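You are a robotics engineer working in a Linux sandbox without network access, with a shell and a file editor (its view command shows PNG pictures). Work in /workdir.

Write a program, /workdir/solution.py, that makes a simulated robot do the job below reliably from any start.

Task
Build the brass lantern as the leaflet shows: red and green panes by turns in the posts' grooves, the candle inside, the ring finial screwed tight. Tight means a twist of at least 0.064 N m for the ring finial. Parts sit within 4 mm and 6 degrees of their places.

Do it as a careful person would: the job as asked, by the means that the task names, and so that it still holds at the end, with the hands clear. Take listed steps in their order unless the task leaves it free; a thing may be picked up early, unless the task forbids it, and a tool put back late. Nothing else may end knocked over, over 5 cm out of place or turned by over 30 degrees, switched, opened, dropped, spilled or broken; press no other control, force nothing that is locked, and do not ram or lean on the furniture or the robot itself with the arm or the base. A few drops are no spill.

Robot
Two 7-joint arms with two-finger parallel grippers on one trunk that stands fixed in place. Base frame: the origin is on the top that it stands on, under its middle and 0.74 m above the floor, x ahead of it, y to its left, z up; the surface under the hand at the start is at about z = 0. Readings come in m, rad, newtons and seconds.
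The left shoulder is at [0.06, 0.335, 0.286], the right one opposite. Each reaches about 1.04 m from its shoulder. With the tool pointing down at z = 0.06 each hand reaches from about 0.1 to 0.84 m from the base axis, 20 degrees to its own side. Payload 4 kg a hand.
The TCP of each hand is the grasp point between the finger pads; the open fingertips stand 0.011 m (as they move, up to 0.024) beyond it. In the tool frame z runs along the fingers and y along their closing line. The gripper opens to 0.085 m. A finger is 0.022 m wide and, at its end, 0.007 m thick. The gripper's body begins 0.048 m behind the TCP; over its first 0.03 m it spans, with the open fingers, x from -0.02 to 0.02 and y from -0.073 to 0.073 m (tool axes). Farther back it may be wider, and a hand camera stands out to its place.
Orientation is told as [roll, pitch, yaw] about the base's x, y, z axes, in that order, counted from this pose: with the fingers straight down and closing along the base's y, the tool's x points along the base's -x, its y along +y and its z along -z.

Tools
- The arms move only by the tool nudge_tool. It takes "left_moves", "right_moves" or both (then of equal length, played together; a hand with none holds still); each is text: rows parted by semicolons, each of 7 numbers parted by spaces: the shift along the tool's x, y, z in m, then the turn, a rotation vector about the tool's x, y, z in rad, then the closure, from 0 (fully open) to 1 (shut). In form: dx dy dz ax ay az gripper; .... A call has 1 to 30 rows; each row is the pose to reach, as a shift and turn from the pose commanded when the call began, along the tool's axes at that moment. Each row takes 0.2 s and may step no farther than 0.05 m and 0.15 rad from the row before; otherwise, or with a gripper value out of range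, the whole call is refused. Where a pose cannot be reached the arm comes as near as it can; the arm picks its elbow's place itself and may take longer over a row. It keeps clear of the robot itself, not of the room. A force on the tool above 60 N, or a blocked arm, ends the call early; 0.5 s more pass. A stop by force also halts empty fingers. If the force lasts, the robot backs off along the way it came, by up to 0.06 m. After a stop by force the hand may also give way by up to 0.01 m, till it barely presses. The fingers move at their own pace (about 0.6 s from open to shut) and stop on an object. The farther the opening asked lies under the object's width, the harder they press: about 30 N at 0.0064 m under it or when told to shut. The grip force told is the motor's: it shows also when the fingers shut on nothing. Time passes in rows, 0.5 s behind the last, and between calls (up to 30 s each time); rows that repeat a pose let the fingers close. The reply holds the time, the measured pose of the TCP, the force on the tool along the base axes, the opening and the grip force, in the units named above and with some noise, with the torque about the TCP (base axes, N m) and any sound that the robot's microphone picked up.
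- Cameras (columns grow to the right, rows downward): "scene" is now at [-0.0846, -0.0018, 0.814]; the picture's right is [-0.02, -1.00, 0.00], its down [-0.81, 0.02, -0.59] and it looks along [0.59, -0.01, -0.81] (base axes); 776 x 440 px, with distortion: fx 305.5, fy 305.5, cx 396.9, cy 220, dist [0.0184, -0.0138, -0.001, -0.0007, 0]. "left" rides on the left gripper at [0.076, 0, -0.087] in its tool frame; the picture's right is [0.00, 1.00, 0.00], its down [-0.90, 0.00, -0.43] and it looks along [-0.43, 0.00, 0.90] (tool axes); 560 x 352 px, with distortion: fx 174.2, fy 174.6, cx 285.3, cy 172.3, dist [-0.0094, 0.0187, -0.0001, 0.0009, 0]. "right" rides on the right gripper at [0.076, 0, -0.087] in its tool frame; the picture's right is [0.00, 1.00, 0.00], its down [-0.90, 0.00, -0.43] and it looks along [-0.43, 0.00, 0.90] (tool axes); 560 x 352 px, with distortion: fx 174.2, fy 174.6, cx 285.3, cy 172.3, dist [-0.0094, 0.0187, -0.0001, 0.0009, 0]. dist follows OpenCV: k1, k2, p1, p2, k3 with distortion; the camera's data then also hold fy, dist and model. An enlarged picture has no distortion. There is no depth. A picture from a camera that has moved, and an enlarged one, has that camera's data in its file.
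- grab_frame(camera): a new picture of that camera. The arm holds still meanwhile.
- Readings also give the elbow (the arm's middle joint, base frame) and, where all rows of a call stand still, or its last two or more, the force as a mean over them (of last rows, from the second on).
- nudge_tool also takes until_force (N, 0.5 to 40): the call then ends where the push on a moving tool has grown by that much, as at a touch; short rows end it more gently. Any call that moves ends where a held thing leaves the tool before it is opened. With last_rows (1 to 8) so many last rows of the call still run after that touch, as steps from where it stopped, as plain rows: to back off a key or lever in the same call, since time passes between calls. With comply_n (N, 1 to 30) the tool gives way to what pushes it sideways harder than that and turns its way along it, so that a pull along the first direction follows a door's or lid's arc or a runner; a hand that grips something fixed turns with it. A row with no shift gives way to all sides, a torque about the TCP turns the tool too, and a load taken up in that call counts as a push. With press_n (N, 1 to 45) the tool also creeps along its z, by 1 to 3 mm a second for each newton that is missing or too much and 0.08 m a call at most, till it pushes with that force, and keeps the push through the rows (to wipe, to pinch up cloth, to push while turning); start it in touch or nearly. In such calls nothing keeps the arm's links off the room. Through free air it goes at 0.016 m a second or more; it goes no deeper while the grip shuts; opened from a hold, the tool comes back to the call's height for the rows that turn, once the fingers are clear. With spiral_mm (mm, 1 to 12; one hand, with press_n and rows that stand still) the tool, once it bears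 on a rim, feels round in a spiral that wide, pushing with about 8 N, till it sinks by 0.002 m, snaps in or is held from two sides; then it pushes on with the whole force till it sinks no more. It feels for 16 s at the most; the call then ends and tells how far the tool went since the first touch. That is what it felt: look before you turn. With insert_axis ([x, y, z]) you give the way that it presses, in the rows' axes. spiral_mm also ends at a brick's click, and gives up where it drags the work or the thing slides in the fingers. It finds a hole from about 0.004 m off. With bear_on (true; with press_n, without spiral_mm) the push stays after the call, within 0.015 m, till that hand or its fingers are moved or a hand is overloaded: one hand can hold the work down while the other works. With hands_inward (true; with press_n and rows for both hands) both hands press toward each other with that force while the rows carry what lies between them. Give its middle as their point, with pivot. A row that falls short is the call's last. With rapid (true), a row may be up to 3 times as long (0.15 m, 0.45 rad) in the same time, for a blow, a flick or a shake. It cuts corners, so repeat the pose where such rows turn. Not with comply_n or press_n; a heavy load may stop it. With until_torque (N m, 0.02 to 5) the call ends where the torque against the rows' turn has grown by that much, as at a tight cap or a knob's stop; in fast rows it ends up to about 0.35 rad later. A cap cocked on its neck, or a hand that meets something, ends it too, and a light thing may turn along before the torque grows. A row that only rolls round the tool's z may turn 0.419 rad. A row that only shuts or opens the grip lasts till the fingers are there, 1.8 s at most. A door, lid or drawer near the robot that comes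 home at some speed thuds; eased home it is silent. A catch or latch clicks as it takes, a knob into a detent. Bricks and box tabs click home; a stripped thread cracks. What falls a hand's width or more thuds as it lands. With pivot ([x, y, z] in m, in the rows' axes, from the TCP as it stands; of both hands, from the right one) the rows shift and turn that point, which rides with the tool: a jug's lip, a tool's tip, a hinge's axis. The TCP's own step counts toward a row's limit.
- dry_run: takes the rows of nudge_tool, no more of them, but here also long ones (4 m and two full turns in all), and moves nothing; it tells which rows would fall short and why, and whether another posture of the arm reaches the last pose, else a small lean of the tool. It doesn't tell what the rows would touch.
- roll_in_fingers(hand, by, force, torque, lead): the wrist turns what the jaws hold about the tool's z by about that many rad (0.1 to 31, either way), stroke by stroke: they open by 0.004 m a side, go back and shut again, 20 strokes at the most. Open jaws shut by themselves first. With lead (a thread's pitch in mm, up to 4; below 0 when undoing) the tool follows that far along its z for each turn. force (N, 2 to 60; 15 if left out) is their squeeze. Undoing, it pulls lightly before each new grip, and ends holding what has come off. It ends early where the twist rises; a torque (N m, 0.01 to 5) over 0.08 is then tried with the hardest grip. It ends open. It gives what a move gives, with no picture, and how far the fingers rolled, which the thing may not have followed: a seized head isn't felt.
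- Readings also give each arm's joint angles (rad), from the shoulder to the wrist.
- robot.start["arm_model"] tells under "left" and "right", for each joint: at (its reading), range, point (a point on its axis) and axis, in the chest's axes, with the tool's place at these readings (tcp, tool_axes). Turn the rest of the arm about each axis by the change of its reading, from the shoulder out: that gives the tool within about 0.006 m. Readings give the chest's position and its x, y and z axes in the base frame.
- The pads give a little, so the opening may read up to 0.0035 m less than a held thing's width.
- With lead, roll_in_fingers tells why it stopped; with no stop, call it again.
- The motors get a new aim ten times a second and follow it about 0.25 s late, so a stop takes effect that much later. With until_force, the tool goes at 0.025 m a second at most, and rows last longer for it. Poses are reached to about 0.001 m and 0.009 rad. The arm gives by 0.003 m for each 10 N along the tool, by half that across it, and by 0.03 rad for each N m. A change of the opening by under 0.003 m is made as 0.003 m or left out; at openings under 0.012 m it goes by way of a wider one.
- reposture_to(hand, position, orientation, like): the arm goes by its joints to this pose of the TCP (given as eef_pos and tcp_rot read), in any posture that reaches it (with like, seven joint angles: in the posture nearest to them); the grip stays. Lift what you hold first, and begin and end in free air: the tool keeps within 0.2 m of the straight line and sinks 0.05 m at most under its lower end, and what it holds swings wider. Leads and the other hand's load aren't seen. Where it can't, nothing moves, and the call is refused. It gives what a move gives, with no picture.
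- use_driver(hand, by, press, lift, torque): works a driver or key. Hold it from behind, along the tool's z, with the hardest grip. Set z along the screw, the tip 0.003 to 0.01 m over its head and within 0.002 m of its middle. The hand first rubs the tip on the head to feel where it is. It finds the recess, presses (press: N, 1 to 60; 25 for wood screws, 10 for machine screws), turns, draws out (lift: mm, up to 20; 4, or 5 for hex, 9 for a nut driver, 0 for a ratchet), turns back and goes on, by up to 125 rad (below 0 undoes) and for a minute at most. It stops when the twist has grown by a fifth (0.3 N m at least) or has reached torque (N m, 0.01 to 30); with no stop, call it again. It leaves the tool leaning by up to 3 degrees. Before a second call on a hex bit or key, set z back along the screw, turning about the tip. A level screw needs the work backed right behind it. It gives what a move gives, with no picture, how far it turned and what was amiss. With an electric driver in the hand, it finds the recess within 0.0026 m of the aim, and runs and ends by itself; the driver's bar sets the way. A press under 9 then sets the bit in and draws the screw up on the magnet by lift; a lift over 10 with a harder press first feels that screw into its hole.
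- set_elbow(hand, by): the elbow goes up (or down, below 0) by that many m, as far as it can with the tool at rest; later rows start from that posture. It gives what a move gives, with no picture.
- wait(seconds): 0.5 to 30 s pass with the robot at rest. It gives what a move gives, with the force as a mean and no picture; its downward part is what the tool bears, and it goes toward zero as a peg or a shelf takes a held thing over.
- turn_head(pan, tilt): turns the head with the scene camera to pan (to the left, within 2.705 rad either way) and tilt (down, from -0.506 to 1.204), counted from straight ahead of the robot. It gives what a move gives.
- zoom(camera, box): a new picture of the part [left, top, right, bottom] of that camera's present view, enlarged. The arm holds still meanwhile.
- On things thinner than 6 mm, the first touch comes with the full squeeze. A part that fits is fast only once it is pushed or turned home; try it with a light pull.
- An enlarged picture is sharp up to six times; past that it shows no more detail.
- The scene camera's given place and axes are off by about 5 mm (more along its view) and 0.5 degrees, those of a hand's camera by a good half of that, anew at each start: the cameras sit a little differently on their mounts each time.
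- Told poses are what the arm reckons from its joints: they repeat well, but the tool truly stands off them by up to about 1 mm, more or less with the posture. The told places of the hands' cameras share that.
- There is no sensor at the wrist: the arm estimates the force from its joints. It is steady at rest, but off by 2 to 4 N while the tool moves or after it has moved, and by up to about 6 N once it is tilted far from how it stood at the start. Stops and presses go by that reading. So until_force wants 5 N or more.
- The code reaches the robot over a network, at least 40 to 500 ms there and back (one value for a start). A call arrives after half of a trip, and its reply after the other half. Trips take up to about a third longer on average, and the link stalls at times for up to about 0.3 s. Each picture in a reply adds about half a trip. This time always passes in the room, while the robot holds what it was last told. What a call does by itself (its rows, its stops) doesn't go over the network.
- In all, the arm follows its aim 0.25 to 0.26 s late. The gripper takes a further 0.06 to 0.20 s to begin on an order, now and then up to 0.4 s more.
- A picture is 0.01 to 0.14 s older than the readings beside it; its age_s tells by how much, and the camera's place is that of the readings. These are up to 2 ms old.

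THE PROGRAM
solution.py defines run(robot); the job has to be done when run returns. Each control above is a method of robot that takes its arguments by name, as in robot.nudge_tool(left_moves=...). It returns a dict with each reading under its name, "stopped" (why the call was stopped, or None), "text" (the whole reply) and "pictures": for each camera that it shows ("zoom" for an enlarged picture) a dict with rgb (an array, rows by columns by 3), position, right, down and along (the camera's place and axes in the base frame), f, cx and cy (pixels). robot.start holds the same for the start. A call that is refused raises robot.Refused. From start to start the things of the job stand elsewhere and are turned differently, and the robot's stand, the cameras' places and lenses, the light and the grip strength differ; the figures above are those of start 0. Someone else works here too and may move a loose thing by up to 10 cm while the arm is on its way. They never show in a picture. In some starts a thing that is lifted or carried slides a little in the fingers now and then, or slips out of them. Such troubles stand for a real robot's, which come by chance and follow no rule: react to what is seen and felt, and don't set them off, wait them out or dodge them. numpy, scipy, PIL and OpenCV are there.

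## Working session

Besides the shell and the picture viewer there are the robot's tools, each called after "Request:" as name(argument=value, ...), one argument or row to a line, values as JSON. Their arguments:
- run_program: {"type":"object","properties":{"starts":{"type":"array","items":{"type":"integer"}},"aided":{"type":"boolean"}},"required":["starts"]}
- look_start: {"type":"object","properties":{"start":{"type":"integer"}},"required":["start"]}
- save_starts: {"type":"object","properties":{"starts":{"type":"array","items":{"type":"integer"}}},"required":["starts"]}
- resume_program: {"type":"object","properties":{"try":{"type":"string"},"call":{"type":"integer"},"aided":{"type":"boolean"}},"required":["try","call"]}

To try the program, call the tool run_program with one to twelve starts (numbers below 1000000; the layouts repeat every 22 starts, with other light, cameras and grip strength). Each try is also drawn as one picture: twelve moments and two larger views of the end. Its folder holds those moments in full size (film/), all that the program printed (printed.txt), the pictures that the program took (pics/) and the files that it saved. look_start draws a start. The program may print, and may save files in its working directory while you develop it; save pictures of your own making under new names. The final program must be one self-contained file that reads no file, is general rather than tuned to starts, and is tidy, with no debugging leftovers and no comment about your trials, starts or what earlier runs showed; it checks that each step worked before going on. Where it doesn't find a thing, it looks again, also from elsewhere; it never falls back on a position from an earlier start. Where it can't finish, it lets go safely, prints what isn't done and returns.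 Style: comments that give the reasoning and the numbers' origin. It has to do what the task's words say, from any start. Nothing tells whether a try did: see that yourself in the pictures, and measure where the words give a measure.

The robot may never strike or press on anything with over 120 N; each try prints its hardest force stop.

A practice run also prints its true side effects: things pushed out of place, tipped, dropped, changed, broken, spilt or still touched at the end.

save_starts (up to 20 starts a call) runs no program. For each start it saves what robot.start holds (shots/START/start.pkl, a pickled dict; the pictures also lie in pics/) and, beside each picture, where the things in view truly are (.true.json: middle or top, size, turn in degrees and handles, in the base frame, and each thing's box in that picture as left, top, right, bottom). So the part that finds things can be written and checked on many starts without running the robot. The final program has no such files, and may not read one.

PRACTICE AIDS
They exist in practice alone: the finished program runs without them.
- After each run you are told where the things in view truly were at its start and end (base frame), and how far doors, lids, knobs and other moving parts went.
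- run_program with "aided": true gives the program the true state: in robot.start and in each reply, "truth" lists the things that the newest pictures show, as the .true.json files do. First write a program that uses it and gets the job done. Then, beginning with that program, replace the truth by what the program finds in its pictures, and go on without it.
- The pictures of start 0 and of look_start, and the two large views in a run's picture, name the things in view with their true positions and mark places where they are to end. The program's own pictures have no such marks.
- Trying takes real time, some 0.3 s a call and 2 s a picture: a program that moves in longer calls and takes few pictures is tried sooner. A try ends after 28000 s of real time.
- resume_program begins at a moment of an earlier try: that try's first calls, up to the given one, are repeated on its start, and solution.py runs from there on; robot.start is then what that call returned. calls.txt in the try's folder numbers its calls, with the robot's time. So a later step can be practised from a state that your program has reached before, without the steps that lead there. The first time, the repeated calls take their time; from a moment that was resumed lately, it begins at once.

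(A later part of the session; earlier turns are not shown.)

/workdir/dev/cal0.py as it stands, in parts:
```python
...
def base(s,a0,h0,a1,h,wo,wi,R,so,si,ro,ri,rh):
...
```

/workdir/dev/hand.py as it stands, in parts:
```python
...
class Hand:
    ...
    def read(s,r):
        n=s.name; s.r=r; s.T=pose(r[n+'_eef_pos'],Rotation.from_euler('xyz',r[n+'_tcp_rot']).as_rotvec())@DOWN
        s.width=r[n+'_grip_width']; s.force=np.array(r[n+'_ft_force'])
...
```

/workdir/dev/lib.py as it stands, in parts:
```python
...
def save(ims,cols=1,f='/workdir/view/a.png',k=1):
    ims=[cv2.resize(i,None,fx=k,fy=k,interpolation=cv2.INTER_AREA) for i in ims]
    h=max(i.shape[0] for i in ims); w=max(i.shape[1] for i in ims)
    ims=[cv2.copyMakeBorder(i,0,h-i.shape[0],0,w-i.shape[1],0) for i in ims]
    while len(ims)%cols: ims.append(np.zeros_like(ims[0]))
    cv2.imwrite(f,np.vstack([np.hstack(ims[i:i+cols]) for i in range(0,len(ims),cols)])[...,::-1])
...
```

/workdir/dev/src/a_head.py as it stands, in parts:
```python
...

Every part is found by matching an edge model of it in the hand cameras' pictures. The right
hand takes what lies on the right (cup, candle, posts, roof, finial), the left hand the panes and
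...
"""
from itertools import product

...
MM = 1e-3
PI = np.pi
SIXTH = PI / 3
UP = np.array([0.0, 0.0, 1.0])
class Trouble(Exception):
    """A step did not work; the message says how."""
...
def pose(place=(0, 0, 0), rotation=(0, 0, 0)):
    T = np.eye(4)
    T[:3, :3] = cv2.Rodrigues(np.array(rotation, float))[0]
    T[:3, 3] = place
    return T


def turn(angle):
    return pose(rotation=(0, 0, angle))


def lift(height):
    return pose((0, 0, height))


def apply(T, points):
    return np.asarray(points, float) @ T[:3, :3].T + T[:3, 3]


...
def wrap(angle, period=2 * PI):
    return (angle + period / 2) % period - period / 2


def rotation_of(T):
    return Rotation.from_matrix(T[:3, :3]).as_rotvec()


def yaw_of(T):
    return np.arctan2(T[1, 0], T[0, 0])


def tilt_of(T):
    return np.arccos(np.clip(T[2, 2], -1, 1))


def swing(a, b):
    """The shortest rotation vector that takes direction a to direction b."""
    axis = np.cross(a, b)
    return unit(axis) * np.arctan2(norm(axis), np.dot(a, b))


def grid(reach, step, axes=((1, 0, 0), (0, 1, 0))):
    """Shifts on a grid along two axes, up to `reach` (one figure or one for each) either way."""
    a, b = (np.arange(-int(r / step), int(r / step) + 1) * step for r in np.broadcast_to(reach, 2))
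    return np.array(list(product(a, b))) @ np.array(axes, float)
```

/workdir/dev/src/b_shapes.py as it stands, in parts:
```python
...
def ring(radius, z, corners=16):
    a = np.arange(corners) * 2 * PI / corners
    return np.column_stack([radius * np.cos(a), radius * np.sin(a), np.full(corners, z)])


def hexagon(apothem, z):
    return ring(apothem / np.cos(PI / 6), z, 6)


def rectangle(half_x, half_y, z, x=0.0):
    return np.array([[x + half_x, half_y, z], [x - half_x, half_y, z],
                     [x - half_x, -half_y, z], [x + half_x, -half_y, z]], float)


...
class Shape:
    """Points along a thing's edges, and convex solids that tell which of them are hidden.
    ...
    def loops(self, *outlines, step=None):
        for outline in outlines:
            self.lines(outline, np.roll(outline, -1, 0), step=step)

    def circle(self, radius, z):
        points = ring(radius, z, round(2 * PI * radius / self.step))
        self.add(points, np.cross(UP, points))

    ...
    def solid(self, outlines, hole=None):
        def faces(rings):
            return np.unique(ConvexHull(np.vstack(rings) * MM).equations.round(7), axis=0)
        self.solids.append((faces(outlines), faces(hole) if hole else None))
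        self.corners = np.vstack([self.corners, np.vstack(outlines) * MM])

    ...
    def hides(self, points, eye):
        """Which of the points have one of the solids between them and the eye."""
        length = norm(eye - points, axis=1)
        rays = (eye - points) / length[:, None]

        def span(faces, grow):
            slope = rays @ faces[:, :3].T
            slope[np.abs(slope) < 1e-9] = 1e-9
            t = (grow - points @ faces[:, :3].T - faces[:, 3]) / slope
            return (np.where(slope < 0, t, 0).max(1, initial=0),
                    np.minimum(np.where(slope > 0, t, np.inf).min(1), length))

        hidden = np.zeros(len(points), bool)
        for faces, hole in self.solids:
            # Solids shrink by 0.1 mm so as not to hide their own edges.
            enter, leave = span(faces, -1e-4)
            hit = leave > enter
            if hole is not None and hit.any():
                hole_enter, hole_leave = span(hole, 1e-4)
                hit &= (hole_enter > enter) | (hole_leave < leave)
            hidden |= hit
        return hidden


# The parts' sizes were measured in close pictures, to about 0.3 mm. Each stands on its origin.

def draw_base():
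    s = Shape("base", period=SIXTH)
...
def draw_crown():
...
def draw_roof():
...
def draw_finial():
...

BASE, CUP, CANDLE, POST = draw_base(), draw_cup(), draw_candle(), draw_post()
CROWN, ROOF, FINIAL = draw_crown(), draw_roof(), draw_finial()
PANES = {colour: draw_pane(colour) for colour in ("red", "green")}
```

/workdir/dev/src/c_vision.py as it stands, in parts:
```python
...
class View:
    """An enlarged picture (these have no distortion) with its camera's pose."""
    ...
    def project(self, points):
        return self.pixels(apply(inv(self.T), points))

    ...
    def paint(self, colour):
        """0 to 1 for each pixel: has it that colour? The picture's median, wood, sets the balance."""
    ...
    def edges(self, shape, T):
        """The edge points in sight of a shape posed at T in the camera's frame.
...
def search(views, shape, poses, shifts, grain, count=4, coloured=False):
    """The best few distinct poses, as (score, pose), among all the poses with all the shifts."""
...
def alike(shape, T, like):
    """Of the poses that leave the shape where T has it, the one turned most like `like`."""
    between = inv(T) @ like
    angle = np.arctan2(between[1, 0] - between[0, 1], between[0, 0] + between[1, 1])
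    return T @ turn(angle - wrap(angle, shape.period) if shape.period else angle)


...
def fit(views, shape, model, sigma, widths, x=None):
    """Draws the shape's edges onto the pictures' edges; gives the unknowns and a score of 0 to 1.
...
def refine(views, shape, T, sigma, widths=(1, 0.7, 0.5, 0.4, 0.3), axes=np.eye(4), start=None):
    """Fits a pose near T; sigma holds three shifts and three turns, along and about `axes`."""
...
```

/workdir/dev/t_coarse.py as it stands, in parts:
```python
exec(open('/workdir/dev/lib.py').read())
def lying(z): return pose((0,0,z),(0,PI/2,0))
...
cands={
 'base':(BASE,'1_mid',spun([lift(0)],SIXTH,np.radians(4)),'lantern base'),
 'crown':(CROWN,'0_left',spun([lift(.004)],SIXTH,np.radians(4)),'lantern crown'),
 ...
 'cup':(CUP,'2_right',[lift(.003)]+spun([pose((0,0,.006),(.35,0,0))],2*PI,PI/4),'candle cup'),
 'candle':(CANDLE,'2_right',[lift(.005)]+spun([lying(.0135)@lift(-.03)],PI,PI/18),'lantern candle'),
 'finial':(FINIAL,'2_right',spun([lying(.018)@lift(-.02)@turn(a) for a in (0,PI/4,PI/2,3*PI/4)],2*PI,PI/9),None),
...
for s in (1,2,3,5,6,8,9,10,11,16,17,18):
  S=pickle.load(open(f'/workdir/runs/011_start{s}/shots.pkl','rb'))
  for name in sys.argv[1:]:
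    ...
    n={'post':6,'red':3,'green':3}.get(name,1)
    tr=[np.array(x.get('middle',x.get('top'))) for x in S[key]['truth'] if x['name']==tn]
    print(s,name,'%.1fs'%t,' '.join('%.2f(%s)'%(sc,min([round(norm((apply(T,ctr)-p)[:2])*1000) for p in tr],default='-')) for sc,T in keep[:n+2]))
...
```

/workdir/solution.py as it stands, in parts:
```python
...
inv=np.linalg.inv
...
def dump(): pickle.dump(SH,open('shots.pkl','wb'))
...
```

```bash
cd /workdir; sed -i "s/x.get('middle',x.get('top'))/x['centre']/" dev/t_coarse.py; export OMP_NUM_THREADS=1; (python3 dev/t_coarse.py base crown cup candle > /tmp/o1 &  python3 dev/t_coarse.py post red green > /tmp/o2; wait); sort -k2,2 -s /tmp/o1 /tmp/o2
```

```text
1 base 1.6s 0.69(2)
2 base 1.5s 0.72(4)
3 base 1.7s 0.77(7)
5 base 1.7s 0.64(4)
6 base 1.8s 0.71(5)
8 base 1.8s 0.77(1)
9 base 2.0s 0.76(4) 0.31(28) 0.31(33)
10 base 2.1s 0.84(4)
11 base 1.7s 0.83(6) 0.36(17) 0.35(30)
16 base 1.7s 0.82(4)
17 base 1.4s 0.75(4)
18 base 1.8s 0.72(2) 0.37(25)
1 candle 1.9s 0.60(183) 0.43(205) 0.42(37)
2 candle 1.8s 0.55(311) 0.48(30) 0.47(339)
3 candle 1.9s 0.52(8) 0.45(171) 0.44(27)
5 candle 2.0s 0.74(6) 0.42(172) 0.42(264)
6 candle 1.8s 0.66(352) 0.59(344) 0.56(350)
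8 candle 2.0s 0.65(327) 0.63(314) 0.60(316)
9 candle 2.0s 0.58(3) 0.40(31) 0.40(344)
10 candle 2.0s 0.59(1) 0.52(64) 0.40(286)
11 candle 1.7s 0.54(6) 0.51(122) 0.43(352)
16 candle 1.8s 0.61(2) 0.56(228) 0.44(261)
17 candle 2.1s 0.53(5) 0.50(211) 0.46(32)
18 candle 2.0s 0.81(3) 0.67(191) 0.45(196)
1 crown 0.8s 0.76(4) 0.43(20) 0.34(19)
2 crown 1.1s 0.86(0) 0.52(323)
3 crown 1.0s 0.87(4)
5 crown 0.9s 0.84(8)
6 crown 1.2s 0.77(1) 0.52(319)
8 crown 1.3s 0.86(5) 0.48(362)
9 crown 1.1s 0.88(1)
10 crown 1.3s 0.70(1) 0.50(308)
11 crown 1.0s 0.86(2)
16 crown 0.8s 0.86(2)
17 crown 0.8s 0.87(4)
18 crown 1.1s 0.83(4) 0.36(343) 0.35(19)
1 cup 0.8s 0.74(5) 0.56(217) 0.50(225)
2 cup 0.7s 0.83(8) 0.69(203) 0.52(130)
3 cup 0.8s 0.76(2) 0.61(177) 0.48(130)
5 cup 0.8s 0.70(0) 0.65(174) 0.49(259)
6 cup 0.7s 0.58(141) 0.58(6) 0.51(246)
8 cup 0.8s 0.70(5) 0.65(188) 0.55(163)
9 cup 0.8s 0.86(3) 0.74(235) 0.66(304)
10 cup 0.7s 0.57(5) 0.54(193) 0.51(175)
11 cup 0.7s 0.86(7) 0.62(315) 0.61(195)
16 cup 0.7s 0.89(6) 0.68(253) 0.50(143)
17 cup 0.8s 0.84(5) 0.61(252) 0.55(268)
18 cup 0.8s 0.78(4) 0.64(185) 0.52(177)
1 green 0.7s 0.81(7) 0.59(8) 0.58(24) 0.58(9) 0.44(29)
2 green 0.7s 0.80(4) 0.78(2) 0.40(33) 0.37(23)
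3 green 0.8s 0.82(4) 0.71(4) 0.55(17) 0.46(25) 0.40(20)
5 green 0.7s 0.70(6) 0.54(22) 0.54(7) 0.52(9) 0.41(22)
6 green 0.8s 0.78(6) 0.77(4) 0.44(24) 0.36(30) 0.35(33)
8 green 0.7s 0.80(7) 0.67(4) 0.47(39) 0.39(25) 0.32(37)
9 green 0.9s 0.84(3) 0.72(2) 0.46(14) 0.39(34) 0.34(28)
10 green 0.9s 0.71(0) 0.64(5) 0.47(21) 0.44(5) 0.42(24)
11 green 0.9s 0.75(5) 0.75(4) 0.55(4)
16 green 0.8s 0.73(5) 0.69(1) 0.61(17) 0.48(25) 0.46(4)
17 green 0.7s 0.79(2) 0.66(2) 0.61(22) 0.57(20) 0.46(7)
18 green 0.7s 0.74(2) 0.61(8) 0.45(19) 0.37(35) 0.37(20)
1 post 2.0s 0.76(5) 0.74(4) 0.67(5) 0.66(4) 0.64(6) 0.63(4) 0.59(123)
2 post 2.0s 0.78(4) 0.77(4) 0.68(4) 0.67(6) 0.66(3) 0.66(125)
3 post 2.1s 0.76(6) 0.70(6) 0.66(6) 0.65(4) 0.65(4) 0.61(3) 0.58(17)
5 post 2.2s 0.75(8) 0.74(6) 0.70(4) 0.66(6) 0.62(1)
6 post 2.1s 0.77(5) 0.73(21) 0.72(7) 0.72(8) 0.67(18) 0.65(4) 0.64(6) 0.63(9)
8 post 2.1s 0.81(2) 0.74(21) 0.72(25) 0.68(3) 0.68(1) 0.66(8) 0.63(4)
9 post 1.9s 0.80(3) 0.78(3) 0.72(1) 0.70(4) 0.69(6) 0.69(6) 0.65(50)
10 post 2.2s 0.71(21) 0.70(3) 0.65(5) 0.65(7) 0.64(2)
11 post 2.1s 0.83(6) 0.78(8) 0.74(6) 0.70(6) 0.66(7) 0.66(13) 0.63(151)
16 post 2.2s 0.77(1) 0.66(3) 0.64(4) 0.62(3) 0.61(4) 0.56(50) 0.56(1)
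17 post 2.2s 0.68(4) 0.67(3) 0.66(5) 0.64(3) 0.61(4) 0.60(98) 0.59(4) 0.53(106)
18 post 2.1s 0.76(2) 0.75(1) 0.68(4) 0.68(2) 0.66(7) 0.64(8)
1 red 1.2s 0.82(6) 0.70(9) 0.66(7) 0.63(301) 0.61(281)
2 red 1.0s 0.74(1) 0.68(323) 0.65(2) 0.59(303) 0.53(286)
3 red 1.1s 0.73(5) 0.71(5) 0.68(321) 0.68(5) 0.56(300)
5 red 1.3s 0.75(7) 0.73(7) 0.68(9) 0.62(316) 0.61(296)
6 red 1.2s 0.74(3) 0.72(1) 0.64(5) 0.42(137) 0.42(291)
8 red 1.2s 0.79(3) 0.72(8) 0.71(3) 0.46(165) 0.44(289)
9 red 1.0s 0.92(5) 0.71(2) 0.68(2) 0.56(37)
10 red 1.4s 0.79(4) 0.74(4) 0.66(2) 0.40(114) 0.39(28)
11 red 1.1s 0.87(4) 0.60(6) 0.56(6) 0.54(18) 0.51(267)
16 red 1.2s 0.81(1) 0.68(2) 0.67(1) 0.63(300) 0.61(282)
17 red 1.1s 0.83(3) 0.75(3) 0.72(1) 0.67(328) 0.59(20)
18 red 1.1s 0.69(325) 0.68(6) 0.60(4) 0.58(302) 0.55(5)
```

```bash
cd /workdir; cat > /tmp/t.py <<'E'
exec(open('/workdir/dev/lib.py').read())
out=[]
for s in (1,2,3,5,6,8,9,10,11,16,17,18):
  S=pickle.load(open(f'/workdir/runs/011_start{s}/shots.pkl','rb')); v=View(S['2_right'])
  c=[x['centre'] for x in S['2_right']['truth'] if x['name']=='lantern candle'][0]
  u,w=v.project(np.array(c)).astype(int); sl=np.s_[max(0,w-35):w+35,u-35:u+35]
  r, g, b = np.log(cv2.GaussianBlur(v.rgb.astype(np.float32), (0, 0), 0.8) + 6).transpose(2, 0, 1)
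  yellow, red, light = (x - np.median(x) for x in ((r + g) / 2 - b, r - g, g))
  g3=lambda m:np.repeat((np.clip(m,0,1)*255).astype(np.uint8)[...,None],3,2)
  out+=[cv2.resize(np.hstack([v.rgb[sl],g3(v.paint('wax'))[sl],g3(.5-yellow)[sl],g3(.5-red*2)[sl]]),None,fx=2,fy=2)]
save(out,3)
E
python3 /tmp/t.py
```

```text
(no output)
```

View /workdir/view/a.png

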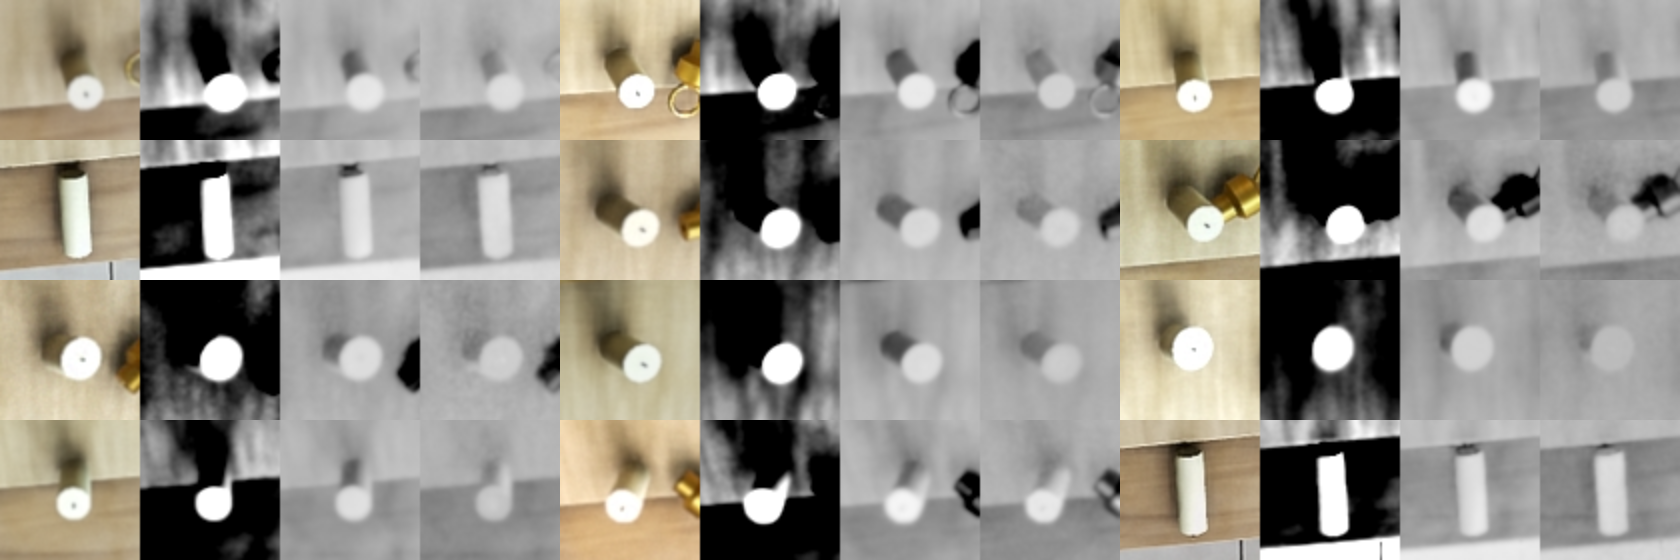

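```bash
cd /workdir; cat > /tmp/t.py <<'E'
exec(open('/workdir/dev/lib.py').read())
import json
out=[]
for s in range(20):
  S=pickle.load(open(f'/workdir/shots/{s}/start.pkl','rb')); p=S['pictures']['scene']
  tr=json.load(open(glob.glob(f'/workdir/shots/{s}/pics/*scene.true.json')[0]))
  tr=tr if isinstance(tr,list) else tr.get('things',tr)
  b=[x for x in tr if x['name']=='lantern base'][0]['centre']
  im=p['rgb'][160:380,200:600].copy(); cv2.putText(im,f'{s} {b[0]} {b[1]}',(3,14),0,.5,(0,255,255),1); out.append(im)
save(out,4)
E
python3 /tmp/t.py
```

```text
(no output)
```

View /workdir/view/a.png

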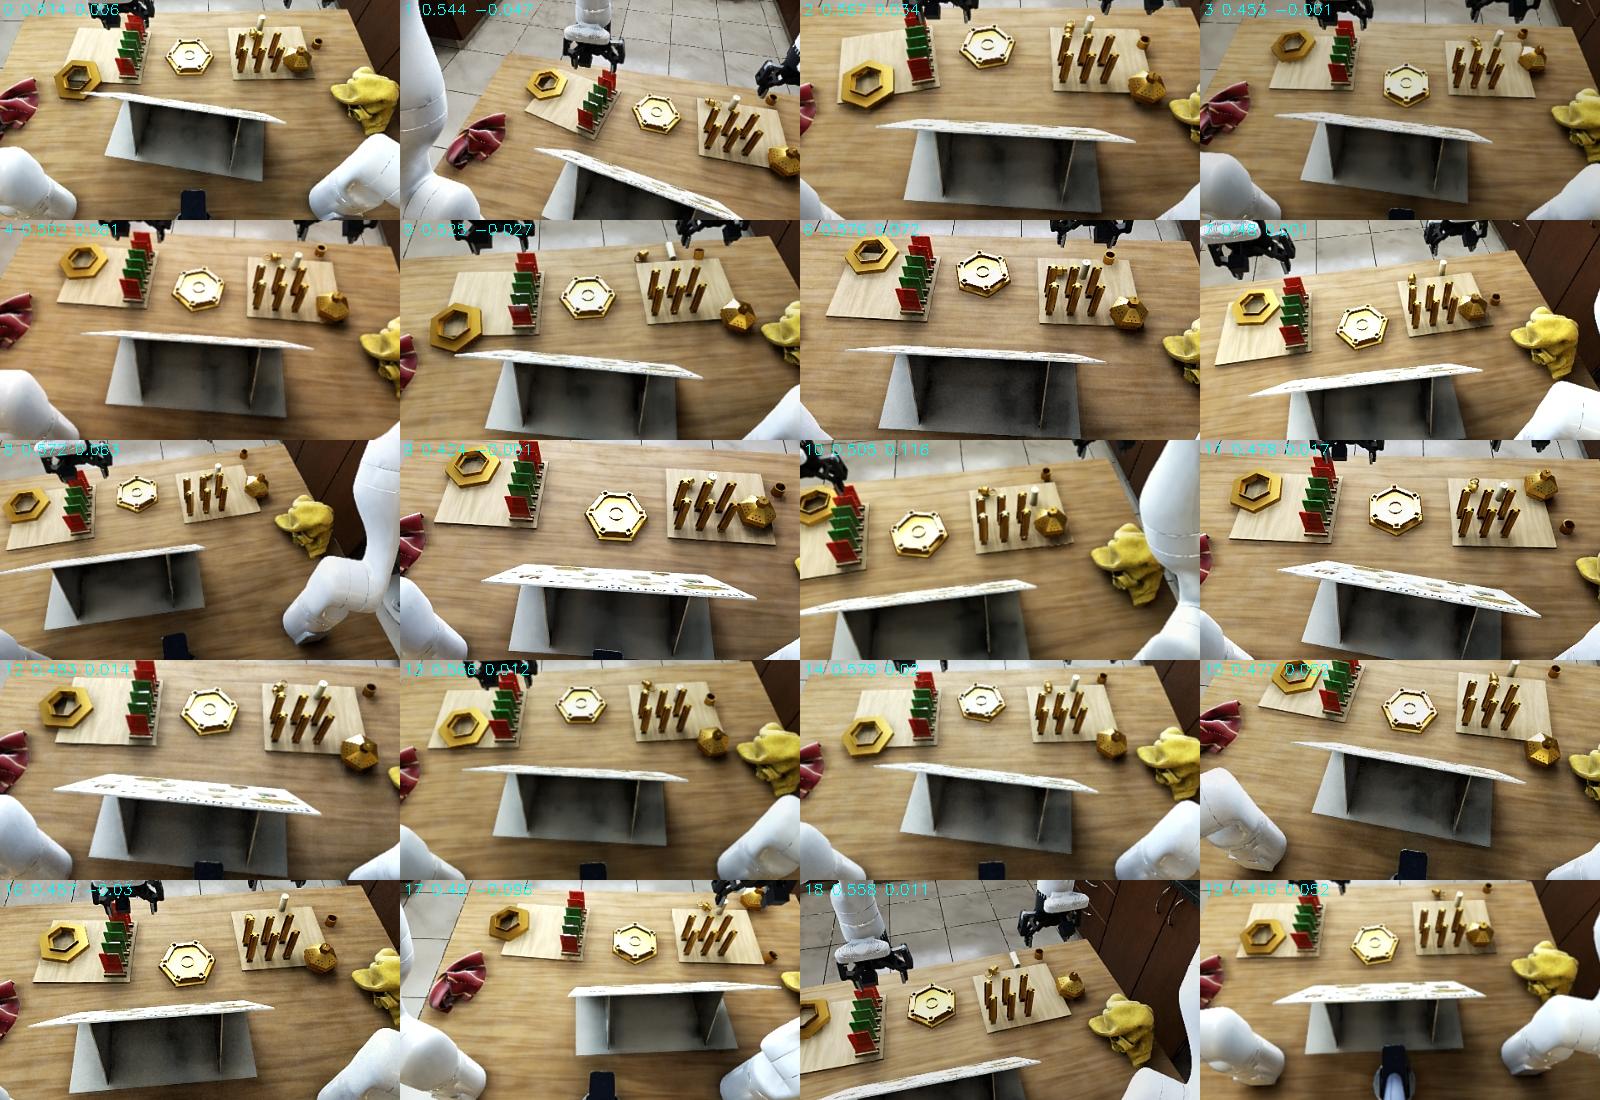

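```bash
cd /workdir/dev/src; python3 - <<'E'
import re
s=open('b_shapes.py').read()
s=s.replace('''        hidden = np.zeros(len(points), bool)
        for faces, hole in self.solids:
''','''        hidden = np.zeros(len(points), bool)
        for faces, hole in self.solids:
''')
s=s.replace('''            hidden |= hit
        return hidden
''','''            hidden |= hit
        return hidden

    def clearance(self, points):
        """About how near the nearest of the points comes to the solids; below 0 inside one."""
        return min((points @ faces[:, :3].T + faces[:, 3]).max(1).min() for faces, _ in self.solids)
''')
s=s.replace('''BASE, CUP, CANDLE, POST =''','''def draw_top(name, colour, outline, period):
    """Only the top of a thing, for things whose sides are too faint to find them by."""
    s = Shape(name, colour, period=period)
    s.loops(outline)
    s.solid([outline, outline - UP])
    return s


def finger_reach(opening):
    """How far the fingertips stand beyond the TCP: 11 mm when open, 24 mm when shut."""
    return 0.024 - 0.013 * (opening / 0.085) ** 2


@cache
def draw_fingers(opening_mm):
    """In the tool's frame: the pads and the links behind them."""
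    s = Shape()
    tip, inner = finger_reach(opening_mm * MM) / MM, opening_mm / 2
    for side in (-1, 1):
        s.solid([rectangle(11, 3.5, z) + (0, side * (inner + 3.5), 0) for z in (tip - 38, tip)])
        s.solid([rectangle(14, half, z) + (0, side * (inner + 4 + half), 0)
                 for half, z in ((4, tip - 30), (14, -48))])
    return s


def draw_wrist():
    """In the tool's frame: the gripper's body, the camera and the arm up to the wrist joint."""
    s = Shape()
    s.solid([rectangle(20, 73, z) for z in (-78, -48)])
    s.solid([ring(48, z) for z in (-350, -78)])
    s.solid([rectangle(35, 48, z, 75) for z in (-120, -68)])
    return s


BASE, CUP, CANDLE, POST =''')
s=s.replace('CROWN, ROOF, FINIAL = draw_crown(), draw_roof(), draw_finial()','CROWN, ROOF, FINIAL, WRIST = draw_crown(), draw_roof(), draw_finial(), draw_wrist()')
open('b_shapes.py','w').write(s)
s=open('a_head.py').read()
s=s.replace('from itertools import product','from functools import cache\nfrom itertools import product')
open('a_head.py','w').write(s)
s=open('c_vision.py').read()
s=s.replace('''            yellow, red, light = (x - np.median(x) for x in ((r + g) / 2 - b, r - g, g))
            shade = {"brass": yellow / 0.4 - 0.5, "red": red / 0.3 - 0.5, "green": -red / 0.25 - 0.6,
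                     "wax": np.minimum(-yellow / 0.15 - 0.9, light / 0.3 + 1)}[colour]
''','''            wood = max(np.median((r + g) / 2 - b), 0.2)
            yellow, red, light = (r + g) / 2 - b - wood, r - g - np.median(r - g), g - np.median(g)
            shade = {"brass": yellow / 0.4 - 0.5, "red": red / 0.3 - 0.5, "green": -red / 0.25 - 0.6,
                     "wax": np.minimum(-yellow / wood / 0.3 - 1.3, light / 0.3 + 1)}[colour]
''')
s+='''
def locate(views, shape, poses, shifts, sigma, axes=np.eye(4)):
    """Searches close pictures to 1.5 mm, fits the best few finds and gives the best as (score, pose)."""
    finds = search(views, shape, poses, shifts, 0.0015)
    return max((refine(views, shape, T, sigma, axes=axes) for _, T in finds), key=lambda f: f[0])

'''
open('c_vision.py','w').write(s)
E
cat > d_hand.py <<'E'

# ------------------------------------------------------------------------------------- hands

DOWN = np.diag([-1.0, 1.0, -1.0, 1.0])  # the tool's axes at roll, pitch and yaw 0
OPEN = 0.085
CRUISE = 0.29  # a post hanging from the TCP at this height passes 4 cm over the other posts


def tool(place, yaw, lean=(0, 0, 0)):
    """The tool pointing down, turned by `yaw`, then leant over by a level rotation vector."""
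    return pose(place, lean) @ turn(yaw) @ DOWN


def split(T):
    lean = swing(UP, -T[:3, 2])
    return T[:3, 3], yaw_of(pose(rotation=-lean) @ T @ DOWN), lean


class Hand:
    """One arm with its gripper and its camera."""

    def __init__(self, robot, name):
        self.robot, self.name = robot, name
        self.side = 1 if name == "left" else -1
        self.shoulder = np.array([0.06, 0.335 * self.side, 0.286])
        self.fix = np.eye(4)  # from the camera's told pose to its true one
        self.opening = OPEN
        self.read(robot.start)
        self.lens = robot.grab_frame(camera=name)["pictures"][name]
        self.mounts = [inv(self.T) @ View(self.lens).told]

    def read(self, reply):
        rotation = Rotation.from_euler("xyz", reply[self.name + "_tcp_rot"]).as_rotvec()
        self.T = pose(reply[self.name + "_eef_pos"], rotation) @ DOWN
        self.width = reply[self.name + "_grip_width"]
        self.joints = reply[self.name + "_joint angles"]
        return reply

    @property
    def mount(self):
        """The camera's told pose on the tool, averaged because each reading of the tool is noisy."""
        mean = np.mean(self.mounts, 0)
        return pose(mean[:3, 3], rotation_of(mean))

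    def winding(self, T):
        """How far the last joint is from the middle of its range at that pose, and the yaw unwrapped.

        The middle is where the camera faces nearly away from the shoulder; the joint turns
        3.05 rad either way.
        """
        place, yaw, _ = split(T)
        middle = np.arctan2(*(place - self.shoulder)[1::-1]) + 2.87 * self.side
        return wrap(yaw - middle), middle + wrap(yaw - middle)

    def send(self, steps, **options):
        rows = [(*D[:3, 3], *rotation_of(D), 1 - self.opening / OPEN) for D in steps]
        text = ";".join(" ".join(f"{value:.5f}" for value in row) for row in rows)
        reply = self.read(self.robot.nudge_tool(**{self.name + "_moves": text}, **options))
        if any("out of reach" in key for key in reply):
            raise Trouble(f"the {self.name} hand cannot reach its aim")
        return reply

    def path(self, poses, pace):
        """Rows along straight lines through the poses, turning the way that the wrist can go."""
        rows, last = [], self.T
        for T in poses:
            a, b = (np.r_[split(P)[0], self.winding(P)[1], split(P)[2]] for P in (last, T))
            d = b - a
            n = int(max(norm(d[:3]) / pace, (abs(d[3]) + norm(d[4:])) / 0.14)) + 1
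            rows += [tool(x[:3], x[3], x[4:]) for x in np.linspace(a, b, n + 1)[1:]]
            last = T
        return rows

    def go(self, *poses, pace=0.045):
        rows, start = self.path(poses, pace), self.T
        for k in range(0, len(rows), 30):
            stopped = self.send([inv(start) @ T for T in rows[k:k + 30]])["stopped"]
            if stopped:
                raise Trouble(f"the {self.name} hand was stopped: {stopped}")
            start = rows[k:k + 30][-1]

    def travel(self, T, opening=None):
        """Straight up, across above everything, straight down."""
        self.opening = self.opening if opening is None else opening
        height = max(CRUISE, T[2, 3])
        over = [lift(max(height - P[2, 3], 0)) @ P for P in (self.T, T)]
        self.go(*over, T)

    def feel(self, shift, force=6, pace=0.003):
        """Moves slowly by a shift in the base's axes; tells whether it touched something on the way."""
        n = min(int(norm(shift) / pace) + 1, 30)
        own = self.T[:3, :3].T @ shift
        return bool(self.send([pose(own * k / n) for k in range(1, n + 1)], until_force=force)["stopped"])

    def grip(self, opening):
        self.opening = opening
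        self.send([np.eye(4)])

    def look(self, points, margin=0.01):
        """An enlarged picture that takes in the points; its .tool is where the tool then stands."""
        lens = View(self.lens)
        seen = apply(inv(self.T @ self.mount @ self.fix), np.atleast_2d(points))
        pixels, border = lens.pixels(seen), lens.f * margin / max(seen[:, 2].min(), 0.05)
        low, high = pixels.min(0) - border, pixels.max(0) + border
        half = lens.size * np.clip(((high - low) / lens.size).max(), 1 / 6, 0.98) / 2
        middle = np.clip((low + high) / 2, half, lens.size - half)
        box = [round(value) for value in (*(middle - half), *(middle + half))]
        view = View(self.robot.zoom(camera=self.name, box=box)["pictures"]["zoom"], self.fix)
        self.mounts.append(inv(self.T) @ view.told)
        view.tool = self.T = view.told @ inv(self.mount)
        view.blockers = [(draw_fingers(round(self.width / MM)), view.tool)]
        return view

E
cat > e_job.py <<'E'

# ------------------------------------------------------------------------------------- parts

def spun(poses, period, step):
    return [turn(angle) @ T for T in poses for angle in np.arange(0, period - 1e-6, step)]


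def lying(radius, middle):
    """On its side with its top toward +x, halfway between the table and a tray's top."""
    return pose((0, 0, radius + 0.004), (0, PI / 2, 0)) @ lift(-middle)


class Part:
    """A kind of part: how to spot it and how to take it.

    `rests` pairs the shapes to search for with the poses in which they may lie. The fingers take
    it `height` above its origin, at one of `yaws`, where it is `width` wide, and enter its seat
    by `depth`.
    """

    def __init__(self, shape, rests, height, yaws, width, opening, depth, racked=False):
        self.shape, self.name, self.rests, self.racked = shape, shape.name, rests, racked
        self.grasps = [tool((0, 0, height), yaw) for yaw in yaws]
        self.width, self.opening, self.depth = width, opening, depth


ROUND = np.arange(24) * PI / 12
FLATS = np.arange(6) * SIXTH
CUP_PART = Part(CUP, [(CUP, [lift(0.003)] + spun([pose((0, 0, 0.006), (0.35, 0, 0))], 2 * PI, PI / 4))],
                0.035, ROUND, 0.030, 0.052, 0.008)
CANDLE_PART = Part(CANDLE, [(draw_top("candle", "wax", ring(10.5, 61.5), 0), [lift(0.005)]),
                            (CANDLE, spun([lying(0.0095, 0.03)], PI, PI / 18))],
                   0.064, ROUND, 0.021, 0.042, 0.025)
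POST_PART = Part(POST, [(POST, spun([lift(0.009)], 2 * PI, PI / 12))],
                 0.117, (PI / 2, -PI / 2), 0.0156, 0.034, 0.013, racked=True)
PANE_PARTS = {colour: Part(shape, [(draw_top(shape.name, colour, rectangle(24, 1.5, 100), PI),
                                    spun([lift(0.008)], PI, PI / 36))],
                           0.105, (0, PI), 0.0032, 0.020, 0.104, racked=True)
              for colour, shape in PANES.items()}
CROWN_PART = Part(CROWN, [(CROWN, spun([lift(0.004)], SIXTH, PI / 45))], 0.029, FLATS, 0.080, OPEN, 0.010)
ROOF_PART = Part(ROOF, [(ROOF, spun([lift(0.004)], SIXTH, PI / 30))], 0.082, FLATS, 0.0225, 0.042, 0.013)
FINIAL_PART = Part(FINIAL, [(FINIAL, spun([lying(0.0139, 0.02) @ turn(k * PI / 4) for k in range(4)],
                                         2 * PI, PI / 9))], 0.034, ROUND, 0.0278, 0.050, 0.004)
BASE_PART = Part(BASE, [(BASE, spun([lift(0)], SIXTH, PI / 45))], 0, (), 0, 0, 0)

GOOD = 0.5
ON_TABLE = (0.003, 0.003, 0.0002, 0.002, 0.002, 0.03)
IN_RACK = (0.003, 0.003, 0.0005, 0.01, 0.01, 0.1)
LOOSE = (0.003, 0.003, 0.003, 0.1, 0.1, 0.1)


def middle_of(shape, T):
    return apply(T, (shape.corners.min(0) + shape.corners.max(0)) / 2)


def turned(T, angles):
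    """The pose turned about the upright through its origin by each of the angles."""
    return [pose(T[:3, 3]) @ turn(a) @ pose(-T[:3, 3]) @ T for a in angles]


# --------------------------------------------------------------------------------------- job

class Job:
    def __init__(self, robot):
        self.robot = robot
        self.left, self.right = Hand(robot, "left"), Hand(robot, "right")
        self.base = {}   # by hand, since the two arms' reckonings differ by 2 to 3 mm
        self.built = []  # (shape, pose on the base) of what is in place
        self.loose = {}  # by part: where its pieces were last seen

    # ---- finding

    def survey(self, hand, y, parts):
        """Two pictures of the table round that y from 12 cm apart; notes the parts that they show."""
        corners = [(x, y + dy, 0.02) for x in (0.35, 0.75) for dy in (-0.2, 0.2)]
        views = []
        for dy in sorted((-0.06, 0.06), key=lambda dy: abs(y + dy - hand.T[1, 3])):
            hand.travel(tool((0.545, y + dy, 0.33), PI), OPEN)
            views.append(hand.look(corners, 0))
        shifts = grid((0.2, 0.24), 0.003) + (0.55, y, 0)
        for part, count in parts:
            if part is not BASE_PART:
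                free = norm((shifts - self.base[hand][:3, 3])[:, :2], axis=1) > 0.085
                shifts = shifts[free]
            finds = [find for shape, poses in part.rests
                     for find in search(views, shape, poses, shifts, 0.003, 12 * count, coloured=True)]
            kept = []
            for score, T in sorted(finds, key=lambda f: -f[0]):
                apart = all(norm((middle_of(part.shape, T) - middle_of(part.shape, U))[:2]) > 0.025 for _, U in kept)
                if apart and score > 0.35:
                    kept.append((score, T))
            note("survey", part.name, [(round(float(s), 2), show(T)) for s, T in kept[:count + 1]])
            self.loose[part] = [T for _, T in kept[:count]]

    def calibrate(self, hand, rough):
        """Finds how the hand's camera truly sits, and the base, from pictures all round the base."""
        views, seen = [], []
        for shift, yaw in (((0, 0.1, 0.2), PI), ((0, -0.1, 0.2), PI), ((0, 0, 0.09), PI), ((0, 0, 0.09), 1.4 * PI),
                           ((0, 0, 0.09), 0.6 * PI), ((0.03, 0, 0.15), 0.12 * PI)):
            hand.go(tool(rough[:3, 3] + shift, yaw * hand.side)) if views else hand.travel(
                tool(rough[:3, 3] + shift, yaw * hand.side))
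            view = hand.look(apply(rough, BASE.corners))
            score, T = locate([view], BASE, turned(rough, (-0.04, -0.02, 0, 0.02, 0.04)), grid(0.015, 0.0015),
                              (0.003, 0.003, 0.003, 0.006, 0.006, 0.02))
            note("cal", round(score, 2), show(T))
            views.append(view)
            seen.append(inv(view.T) @ T)
        sigma = np.array([0.006, 0.006, 0.00002, 0.002, 0.002, 0.03] + [0.003] * 3 + [0.006] * 3)
        marks = hexagon(0.055, 0.02)

        def model(x, view):
            return inv(view.told @ pose(x[6:9], x[9:])) @ rough @ pose(x[:3], x[3:6])

        def misses(z):
            return np.concatenate([2 * (view.pixels(apply(model(z * sigma, view), marks))
                                        - view.pixels(apply(T, marks))).ravel() for view, T in zip(views, seen)] + [z])

        x = least_squares(misses, np.zeros(12), loss="soft_l1").x * sigma
        x, score = fit(views, BASE, model, sigma, (0.4, 0.3, 0.3), x)
        hand.fix, self.base[hand] = pose(x[6:9], x[9:]), rough @ pose(x[:3], x[3:6])
        note("calibrated", hand.name, round(score, 2), (x * 1000).round(1), show(self.base[hand]))

    def standing(self, hand):
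        """What is built so far, the base included, as (shape, pose) in that hand's reckoning."""
        return [(BASE, self.base[hand])] + [(shape, self.base[hand] @ T) for shape, T in self.built]

    def obstacles(self, hand):
        things = self.standing(hand) + [(part.shape, T) for part, poses in self.loose.items() for T in poses
                                        if part is not BASE_PART]
        return np.vstack([apply(T, np.vstack([shape.points[::3], shape.corners])) for shape, T in things])

    def cost(self, hand, T, opening, obstacles):
        """How awkward the pose is: near the end of the wrist's range, or near other things."""
        own = apply(inv(T), obstacles)
        room = min(WRIST.clearance(own) - 0.01, draw_fingers(round(opening / MM)).clearance(own))
        winding = abs(hand.winding(T)[0])
        return 0.05 * winding + 20 * max(winding - 2.55, 0) + 100 * max(0.012 - room, 0)

    def find(self, hand, part, T, grasp):
        """Looks closely at a part from over the grasp; gives its pose, or None if it is not there."""
        shape, views = part.shape, []
        above = T @ grasp @ lift(-0.04)
        if not part.racked:
            side = tool(middle_of(shape, T) * (1, 1, 0) + (0, 0, 0.19), split(above)[1]) @ pose((-0.08, 0, 0))
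            hand.travel(side, part.opening)
            views.append(hand.look(apply(T, shape.corners), 0.02))
            hand.go(pose((0, 0, 0.19 - above[2, 3])) @ above, above)
        else:
            hand.travel(above, part.opening)
        views.append(hand.look(apply(T, shape.corners), 0.015))
        turns = turned(T, np.linspace(-0.2, 0.2, 9) if shape.period else [0])
        if part.racked:
            score, T = locate(views, shape, turns, grid(0.012, 0.0015), IN_RACK)
        else:
            score, T = locate(views, shape, [lift(h) @ U for U in turns for h in (-0.004, 0, 0.004)],
                              grid(0.012, 0.0015), LOOSE)
        note("found", part.name, round(score, 2), show(T))
        mark(views, shape, T)
        return T if score > GOOD else None

    def pick(self, hand, part, seats):
        T = self.loose[part].pop(0)
        obstacles = self.obstacles(hand)

        def cost(choice):
            grasp, seat = choice
            turning = abs(hand.winding(T @ grasp)[1] - hand.winding(seat @ grasp)[1])
            return sum(self.cost(hand, P @ grasp, part.opening, obstacles) for P in (T, seat)) + 0.05 * turning

        grasp, seat = min(product(part.grasps, seats), key=cost)
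        found = self.find(hand, part, T, grasp)
        if found is None:
            raise Trouble("not there")
        T = alike(part.shape, found, T)
        aim = T @ grasp
        hand.go(aim @ lift(-0.028))
        if hand.feel(aim[:3, 3] - hand.T[:3, 3], pace=0.005):
            raise Trouble("touched early")
        hand.grip(0)
        note("gripped", hand.width, show(hand.T))
        if abs(hand.width - part.width) > 0.004:
            raise Trouble("bad grip")
        return inv(grasp), seat

    def see_base(self, hand, view):
        view.blockers += self.standing(hand)[1:]
        score, T = locate([view], BASE, turned(self.base[hand], (-0.02, 0, 0.02)), grid(0.005, 0.0015), ON_TABLE)
        note("base", round(score, 2), show(T))
        mark([view], BASE, T)
        if score > GOOD:
            self.base[hand] = T

    def see_held(self, part, view, held):
        T = view.tool @ held
        pitched = [view.tool @ pose((0, 0, 0.012), (0, a, 0)) @ lift(-0.012) @ held for a in np.linspace(-0.06, 0.06, 7)]
        shifts = grid((0.003, 0.006), 0.0015, view.tool[:3, [0, 2]].T)
        score, T = locate([view], part.shape, pitched, shifts, (0.001, 0.0005, 0.001, 0.01, 0.02, 0.02), view.tool)
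        T = alike(part.shape, T, view.tool @ held)
        D = inv(view.tool) @ T @ inv(held)
        note("held", round(score, 2), (D[:3, 3] * 1000).round(1), np.degrees(rotation_of(D)).round(1))
        mark([view], part.shape, T)
        return inv(view.tool) @ T if score > GOOD else held

    def put(self, hand, part, held, seat):
        on_base = inv(self.base[hand]) @ seat
        rise = part.depth + 0.007
        hand.travel(lift(rise) @ seat @ inv(held))
        view = hand.look(np.vstack([apply(hand.T @ held, part.shape.corners), apply(self.base[hand], BASE.corners)]), 0.003)
        held = self.see_held(part, view, held)
        view.blockers.append((part.shape, view.tool @ held))
        self.see_base(hand, view)
        seat = self.base[hand] @ on_base
        hand.go(lift(part.depth + 0.004) @ seat @ inv(held))
        touched = hand.feel(-UP * (part.depth + 0.012))
        D = inv(seat) @ hand.T @ held
        note("put", part.name, touched, (D[:3, 3] * 1000).round(1))
        hand.grip(part.opening)
        hand.go(lift(0.05) @ hand.T)
        view = hand.look(apply(seat, part.shape.corners))
        view.blockers += self.standing(hand)
        score, T = locate([view], part.shape, [seat], grid(0.005, 0.0015), (0.001, 0.001, 0.001, 0.02, 0.02, 0.05))
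        D = inv(seat) @ alike(part.shape, T, seat)
        note("check", round(score, 2), (D[:3, 3] * 1000).round(1), np.degrees(rotation_of(D)).round(1))
        mark([view], part.shape, T)
        self.built.append((part.shape, inv(self.base[hand]) @ T))

    def place(self, hand, part, seat):
        seats = [self.base[hand] @ seat @ turn(a) for a in np.arange(0, 2 * PI - 0.01, part.shape.period or PI / 6)]
        self.put(hand, part, *self.pick(hand, part, seats))

    def park(self, hand):
        hand.travel(tool((0.45, 0.45 * hand.side, 0.33), PI), OPEN)

    def run(self):
        left, right = self.left, self.right
        for hand in (left, right):
            hand.go(lift(max(0.36 - hand.T[2, 3], 0)) @ hand.T)
            hand.read(self.robot.reposture_to(hand=hand.name, position=[0.5, 0.38 * hand.side, 0.36],
                                              orientation=[0, 0, PI], like=[0, 0.4, 0, 1.3, 0, 1.4, 0]))
        self.survey(left, 0.0, [(BASE_PART, 1)])
        rough = self.loose[BASE_PART][0]
        self.calibrate(left, rough)
        self.survey(left, 0.28, [(CROWN_PART, 1), (PANE_PARTS["red"], 3), (PANE_PARTS["green"], 3)])
        self.park(left)
        self.calibrate(right, self.base[left])
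        self.survey(right, -0.33, [(POST_PART, 6), (ROOF_PART, 1), (FINIAL_PART, 1), (CUP_PART, 1), (CANDLE_PART, 1)])
        self.place(right, CUP_PART, lift(0.012))
        self.place(right, CANDLE_PART, self.built[0][1] @ lift(0.003))
        for k in range(6):
            self.place(right, POST_PART, turn(k * SIXTH) @ pose((0.062, 0, 0.013)))


def run(robot):
    Job(robot).run()
E
cat > z_dev.py <<'E'


# ---- dev hooks
import pickle, time, traceback
np.set_printoptions(precision=4, suppress=True, linewidth=200)
LOG = open("log.txt", "w"); SHOTS = []; CALLS = [0, 0.0]; JOB = []
def note(*a): print("[%d %.0f]" % tuple(CALLS), *a, file=LOG, flush=True)
def show(T): return "%s y%.1f t%.1f" % ((T[:3, 3] * 1000).round(1), np.degrees(yaw_of(T)), np.degrees(tilt_of(T)))
def mark(views, shape, T):
    for v in views: v.marks.append((shape.name, T, v.pixels(v.edges(shape, inv(v.T) @ T)[1])))
_look = Hand.look
def look(self, *a, **k):
    v = _look(self, *a, **k); v.marks = []
    SHOTS.append(dict(rgb=v.rgb, f=v.f, cx=v.centre[0], cy=v.centre[1], position=v.told[:3, 3], right=v.told[:3, 0], down=v.told[:3, 1],
                      along=v.told[:3, 2], fix=self.fix, tool=v.tool, width=self.width, hand=self.name, marks=v.marks, call=CALLS[0]))
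    return v
Hand.look = look
class Spy:
    def __init__(s, robot): s.robot = robot; s.start = robot.start; s.Refused = robot.Refused
    def __getattr__(s, name):
        def call(**k):
            r = getattr(s.robot, name)(**k); CALLS[0] += 1; CALLS[1] = r.get("clock", CALLS[1])
            h = "left" if "left_moves" in k or k.get("hand") == "left" else "right"
            odd = [x for x in r if x.split("_")[0] not in ("left", "right") and x not in ("stopped", "text", "clock", "pictures", "truth", "chest position", "chest axes", "head pan, tilt")]
            if name not in ("zoom", "grab_frame", "dry_run"):
                note("   .", name[:5], h[0], np.array(r[h + "_eef_pos"]), "F", r[h + "_ft_force"], "w", r[h + "_grip_width"], "q7", r[h + "_joint angles"][6],
                     (r["stopped"] or "")[:160], {x: r[x] for x in odd} or "")
            if name in ("roll_in_fingers", "dry_run") or "spiral_mm" in k or "press_n" in k: note("   T", [l for l in r["text"].split("\n") if l.split("_")[0] not in ("left", "right") and not l.startswith(("chest", "head", "clock"))])
            return r
        return call
_run = run
def run(robot):
    t = time.time()
    try: _run(Spy(robot))
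    except Exception: note(traceback.format_exc()); print(traceback.format_exc()[-300:])
    pickle.dump(SHOTS, open("shots.pkl", "wb")); note("end real", round(time.time() - t), "cpu", round(time.process_time()))
E
cat > /workdir/dev/build.sh <<'E'
#!/bin/bash
cd /workdir/dev/src; cat a_head.py b_shapes.py c_vision.py d_hand.py e_job.py $1 z_dev.py > /workdir/solution.py; cd /workdir; python3 -c "import solution"; rm -rf __pycache__ log.txt
E
chmod +x /workdir/dev/build.sh; /workdir/dev/build.sh
cat > /workdir/dev/sh.py <<'E'
# montage of a run's pictures by call number:  sh.py run cols scale calls...
import sys,pickle,cv2,numpy as np,glob
d=glob.glob(f'/workdir/runs/{sys.argv[1]}')[0]; S=pickle.load(open(d+'/shots.pkl','rb')); cols=int(sys.argv[2]); k=float(sys.argv[3])
want=[]; raw='raw' in sys.argv
for a in sys.argv[4:]:
    if a=='raw': continue
    a=a.split('-'); want+=range(int(a[0]),int(a[-1])+1)
ims=[]
for p in S:
    if want and p['call'] not in want: continue
    i=cv2.resize(p['rgb'][...,::-1],None,fx=k,fy=k,interpolation=cv2.INTER_AREA if k<1 else cv2.INTER_CUBIC)
    for j,(n,T,uv) in enumerate([] if raw else p['marks']):
        for q in (uv+.5)*k-.5: cv2.circle(i,tuple(np.round(q*16).astype(int)),6,[(255,60,0),(255,0,255),(255,255,0)][j%3],-1,cv2.LINE_AA,4)
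    cv2.putText(i,str(p['call']),(3,14),0,0.5,(255,255,0),1); ims.append(i)
h=max(i.shape[0] for i in ims); w=max(i.shape[1] for i in ims)
ims=[cv2.copyMakeBorder(i,0,h-i.shape[0],0,w-i.shape[1],0) for i in ims]
while len(ims)%cols: ims.append(np.zeros_like(ims[0]))
cv2.imwrite('/workdir/view/a.png',np.vstack([np.hstack(ims[i:i+cols]) for i in range(0,len(ims),cols)]))
E
```

```text
(no output)
```

Request:
run_program(
  starts=[0],
  aided=true,
)

```text
start 0: the program ran to its end; ended at 281 s after 144 calls; force stops 0; side effects: none; picture: runs/012_start0/film.png
truly, at the start (base frame, m): lantern base middle [0.514, 0.006, 0.013], turned 30.0 degrees; grooved post middle [0.451, -0.26, 0.067], turned 0.0 degrees; grooved post middle [0.451, -0.207, 0.067], turned 0.0 degrees; grooved post middle [0.45, -0.154, 0.067], turned 0.0 degrees; grooved post middle [0.507, -0.26, 0.067], turned 0.0 degrees; grooved post middle [0.507, -0.207, 0.067], turned 0.0 degrees; grooved post middle [0.506, -0.154, 0.067], turned 0.0 degrees; red pane middle [0.61, 0.181, 0.058], turned 85.0 degrees; green pane middle [0.54, 0.187, 0.058], turned 85.0 degrees; red pane middle [0.575, 0.184, 0.058], turned 85.0 degrees; green pane middle [0.471, 0.193, 0.058], turned 85.0 degrees; red pane middle [0.436, 0.196, 0.058], turned 85.0 degrees; green pane middle [0.506, 0.19, 0.058], turned 85.0 degrees; candle cup middle [0.553, -0.425, 0.014], turned 164.0 degrees; lantern candle middle [0.629, -0.242, 0.039], turned 143.0 degrees; lantern crown middle [0.427, 0.352, 0.021], turned -157.0 degrees
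truly, at the end (base frame, m): lantern base middle [0.514, 0.006, 0.013], turned 30.0 degrees; grooved post middle [0.462, -0.024, 0.071], turned -150.0 degrees; grooved post middle [0.462, 0.036, 0.071], turned 150.0 degrees; grooved post middle [0.566, 0.037, 0.071], turned 30.0 degrees; grooved post middle [0.566, -0.023, 0.071], turned -29.0 degrees; grooved post middle [0.514, 0.067, 0.071], turned 90.0 degrees; grooved post middle [0.514, -0.054, 0.071], turned -89.0 degrees; red pane middle [0.61, 0.181, 0.058], turned 85.0 degrees; green pane middle [0.54, 0.187, 0.058], turned 85.0 degrees; red pane middle [0.575, 0.184, 0.058], turned 85.0 degrees; green pane middle [0.471, 0.193, 0.058], turned 85.0 degrees; red pane middle [0.436, 0.196, 0.058], turned 85.0 degrees; green pane middle [0.506, 0.19, 0.058], turned 85.0 degrees; candle cup middle [0.514, 0.006, 0.026], turned 165.0 degrees; lantern candle middle [0.514, 0.006, 0.049], turned 140.0 degrees; lantern crown middle [0.427, 0.352, 0.021], turned -157.0 degrees
```

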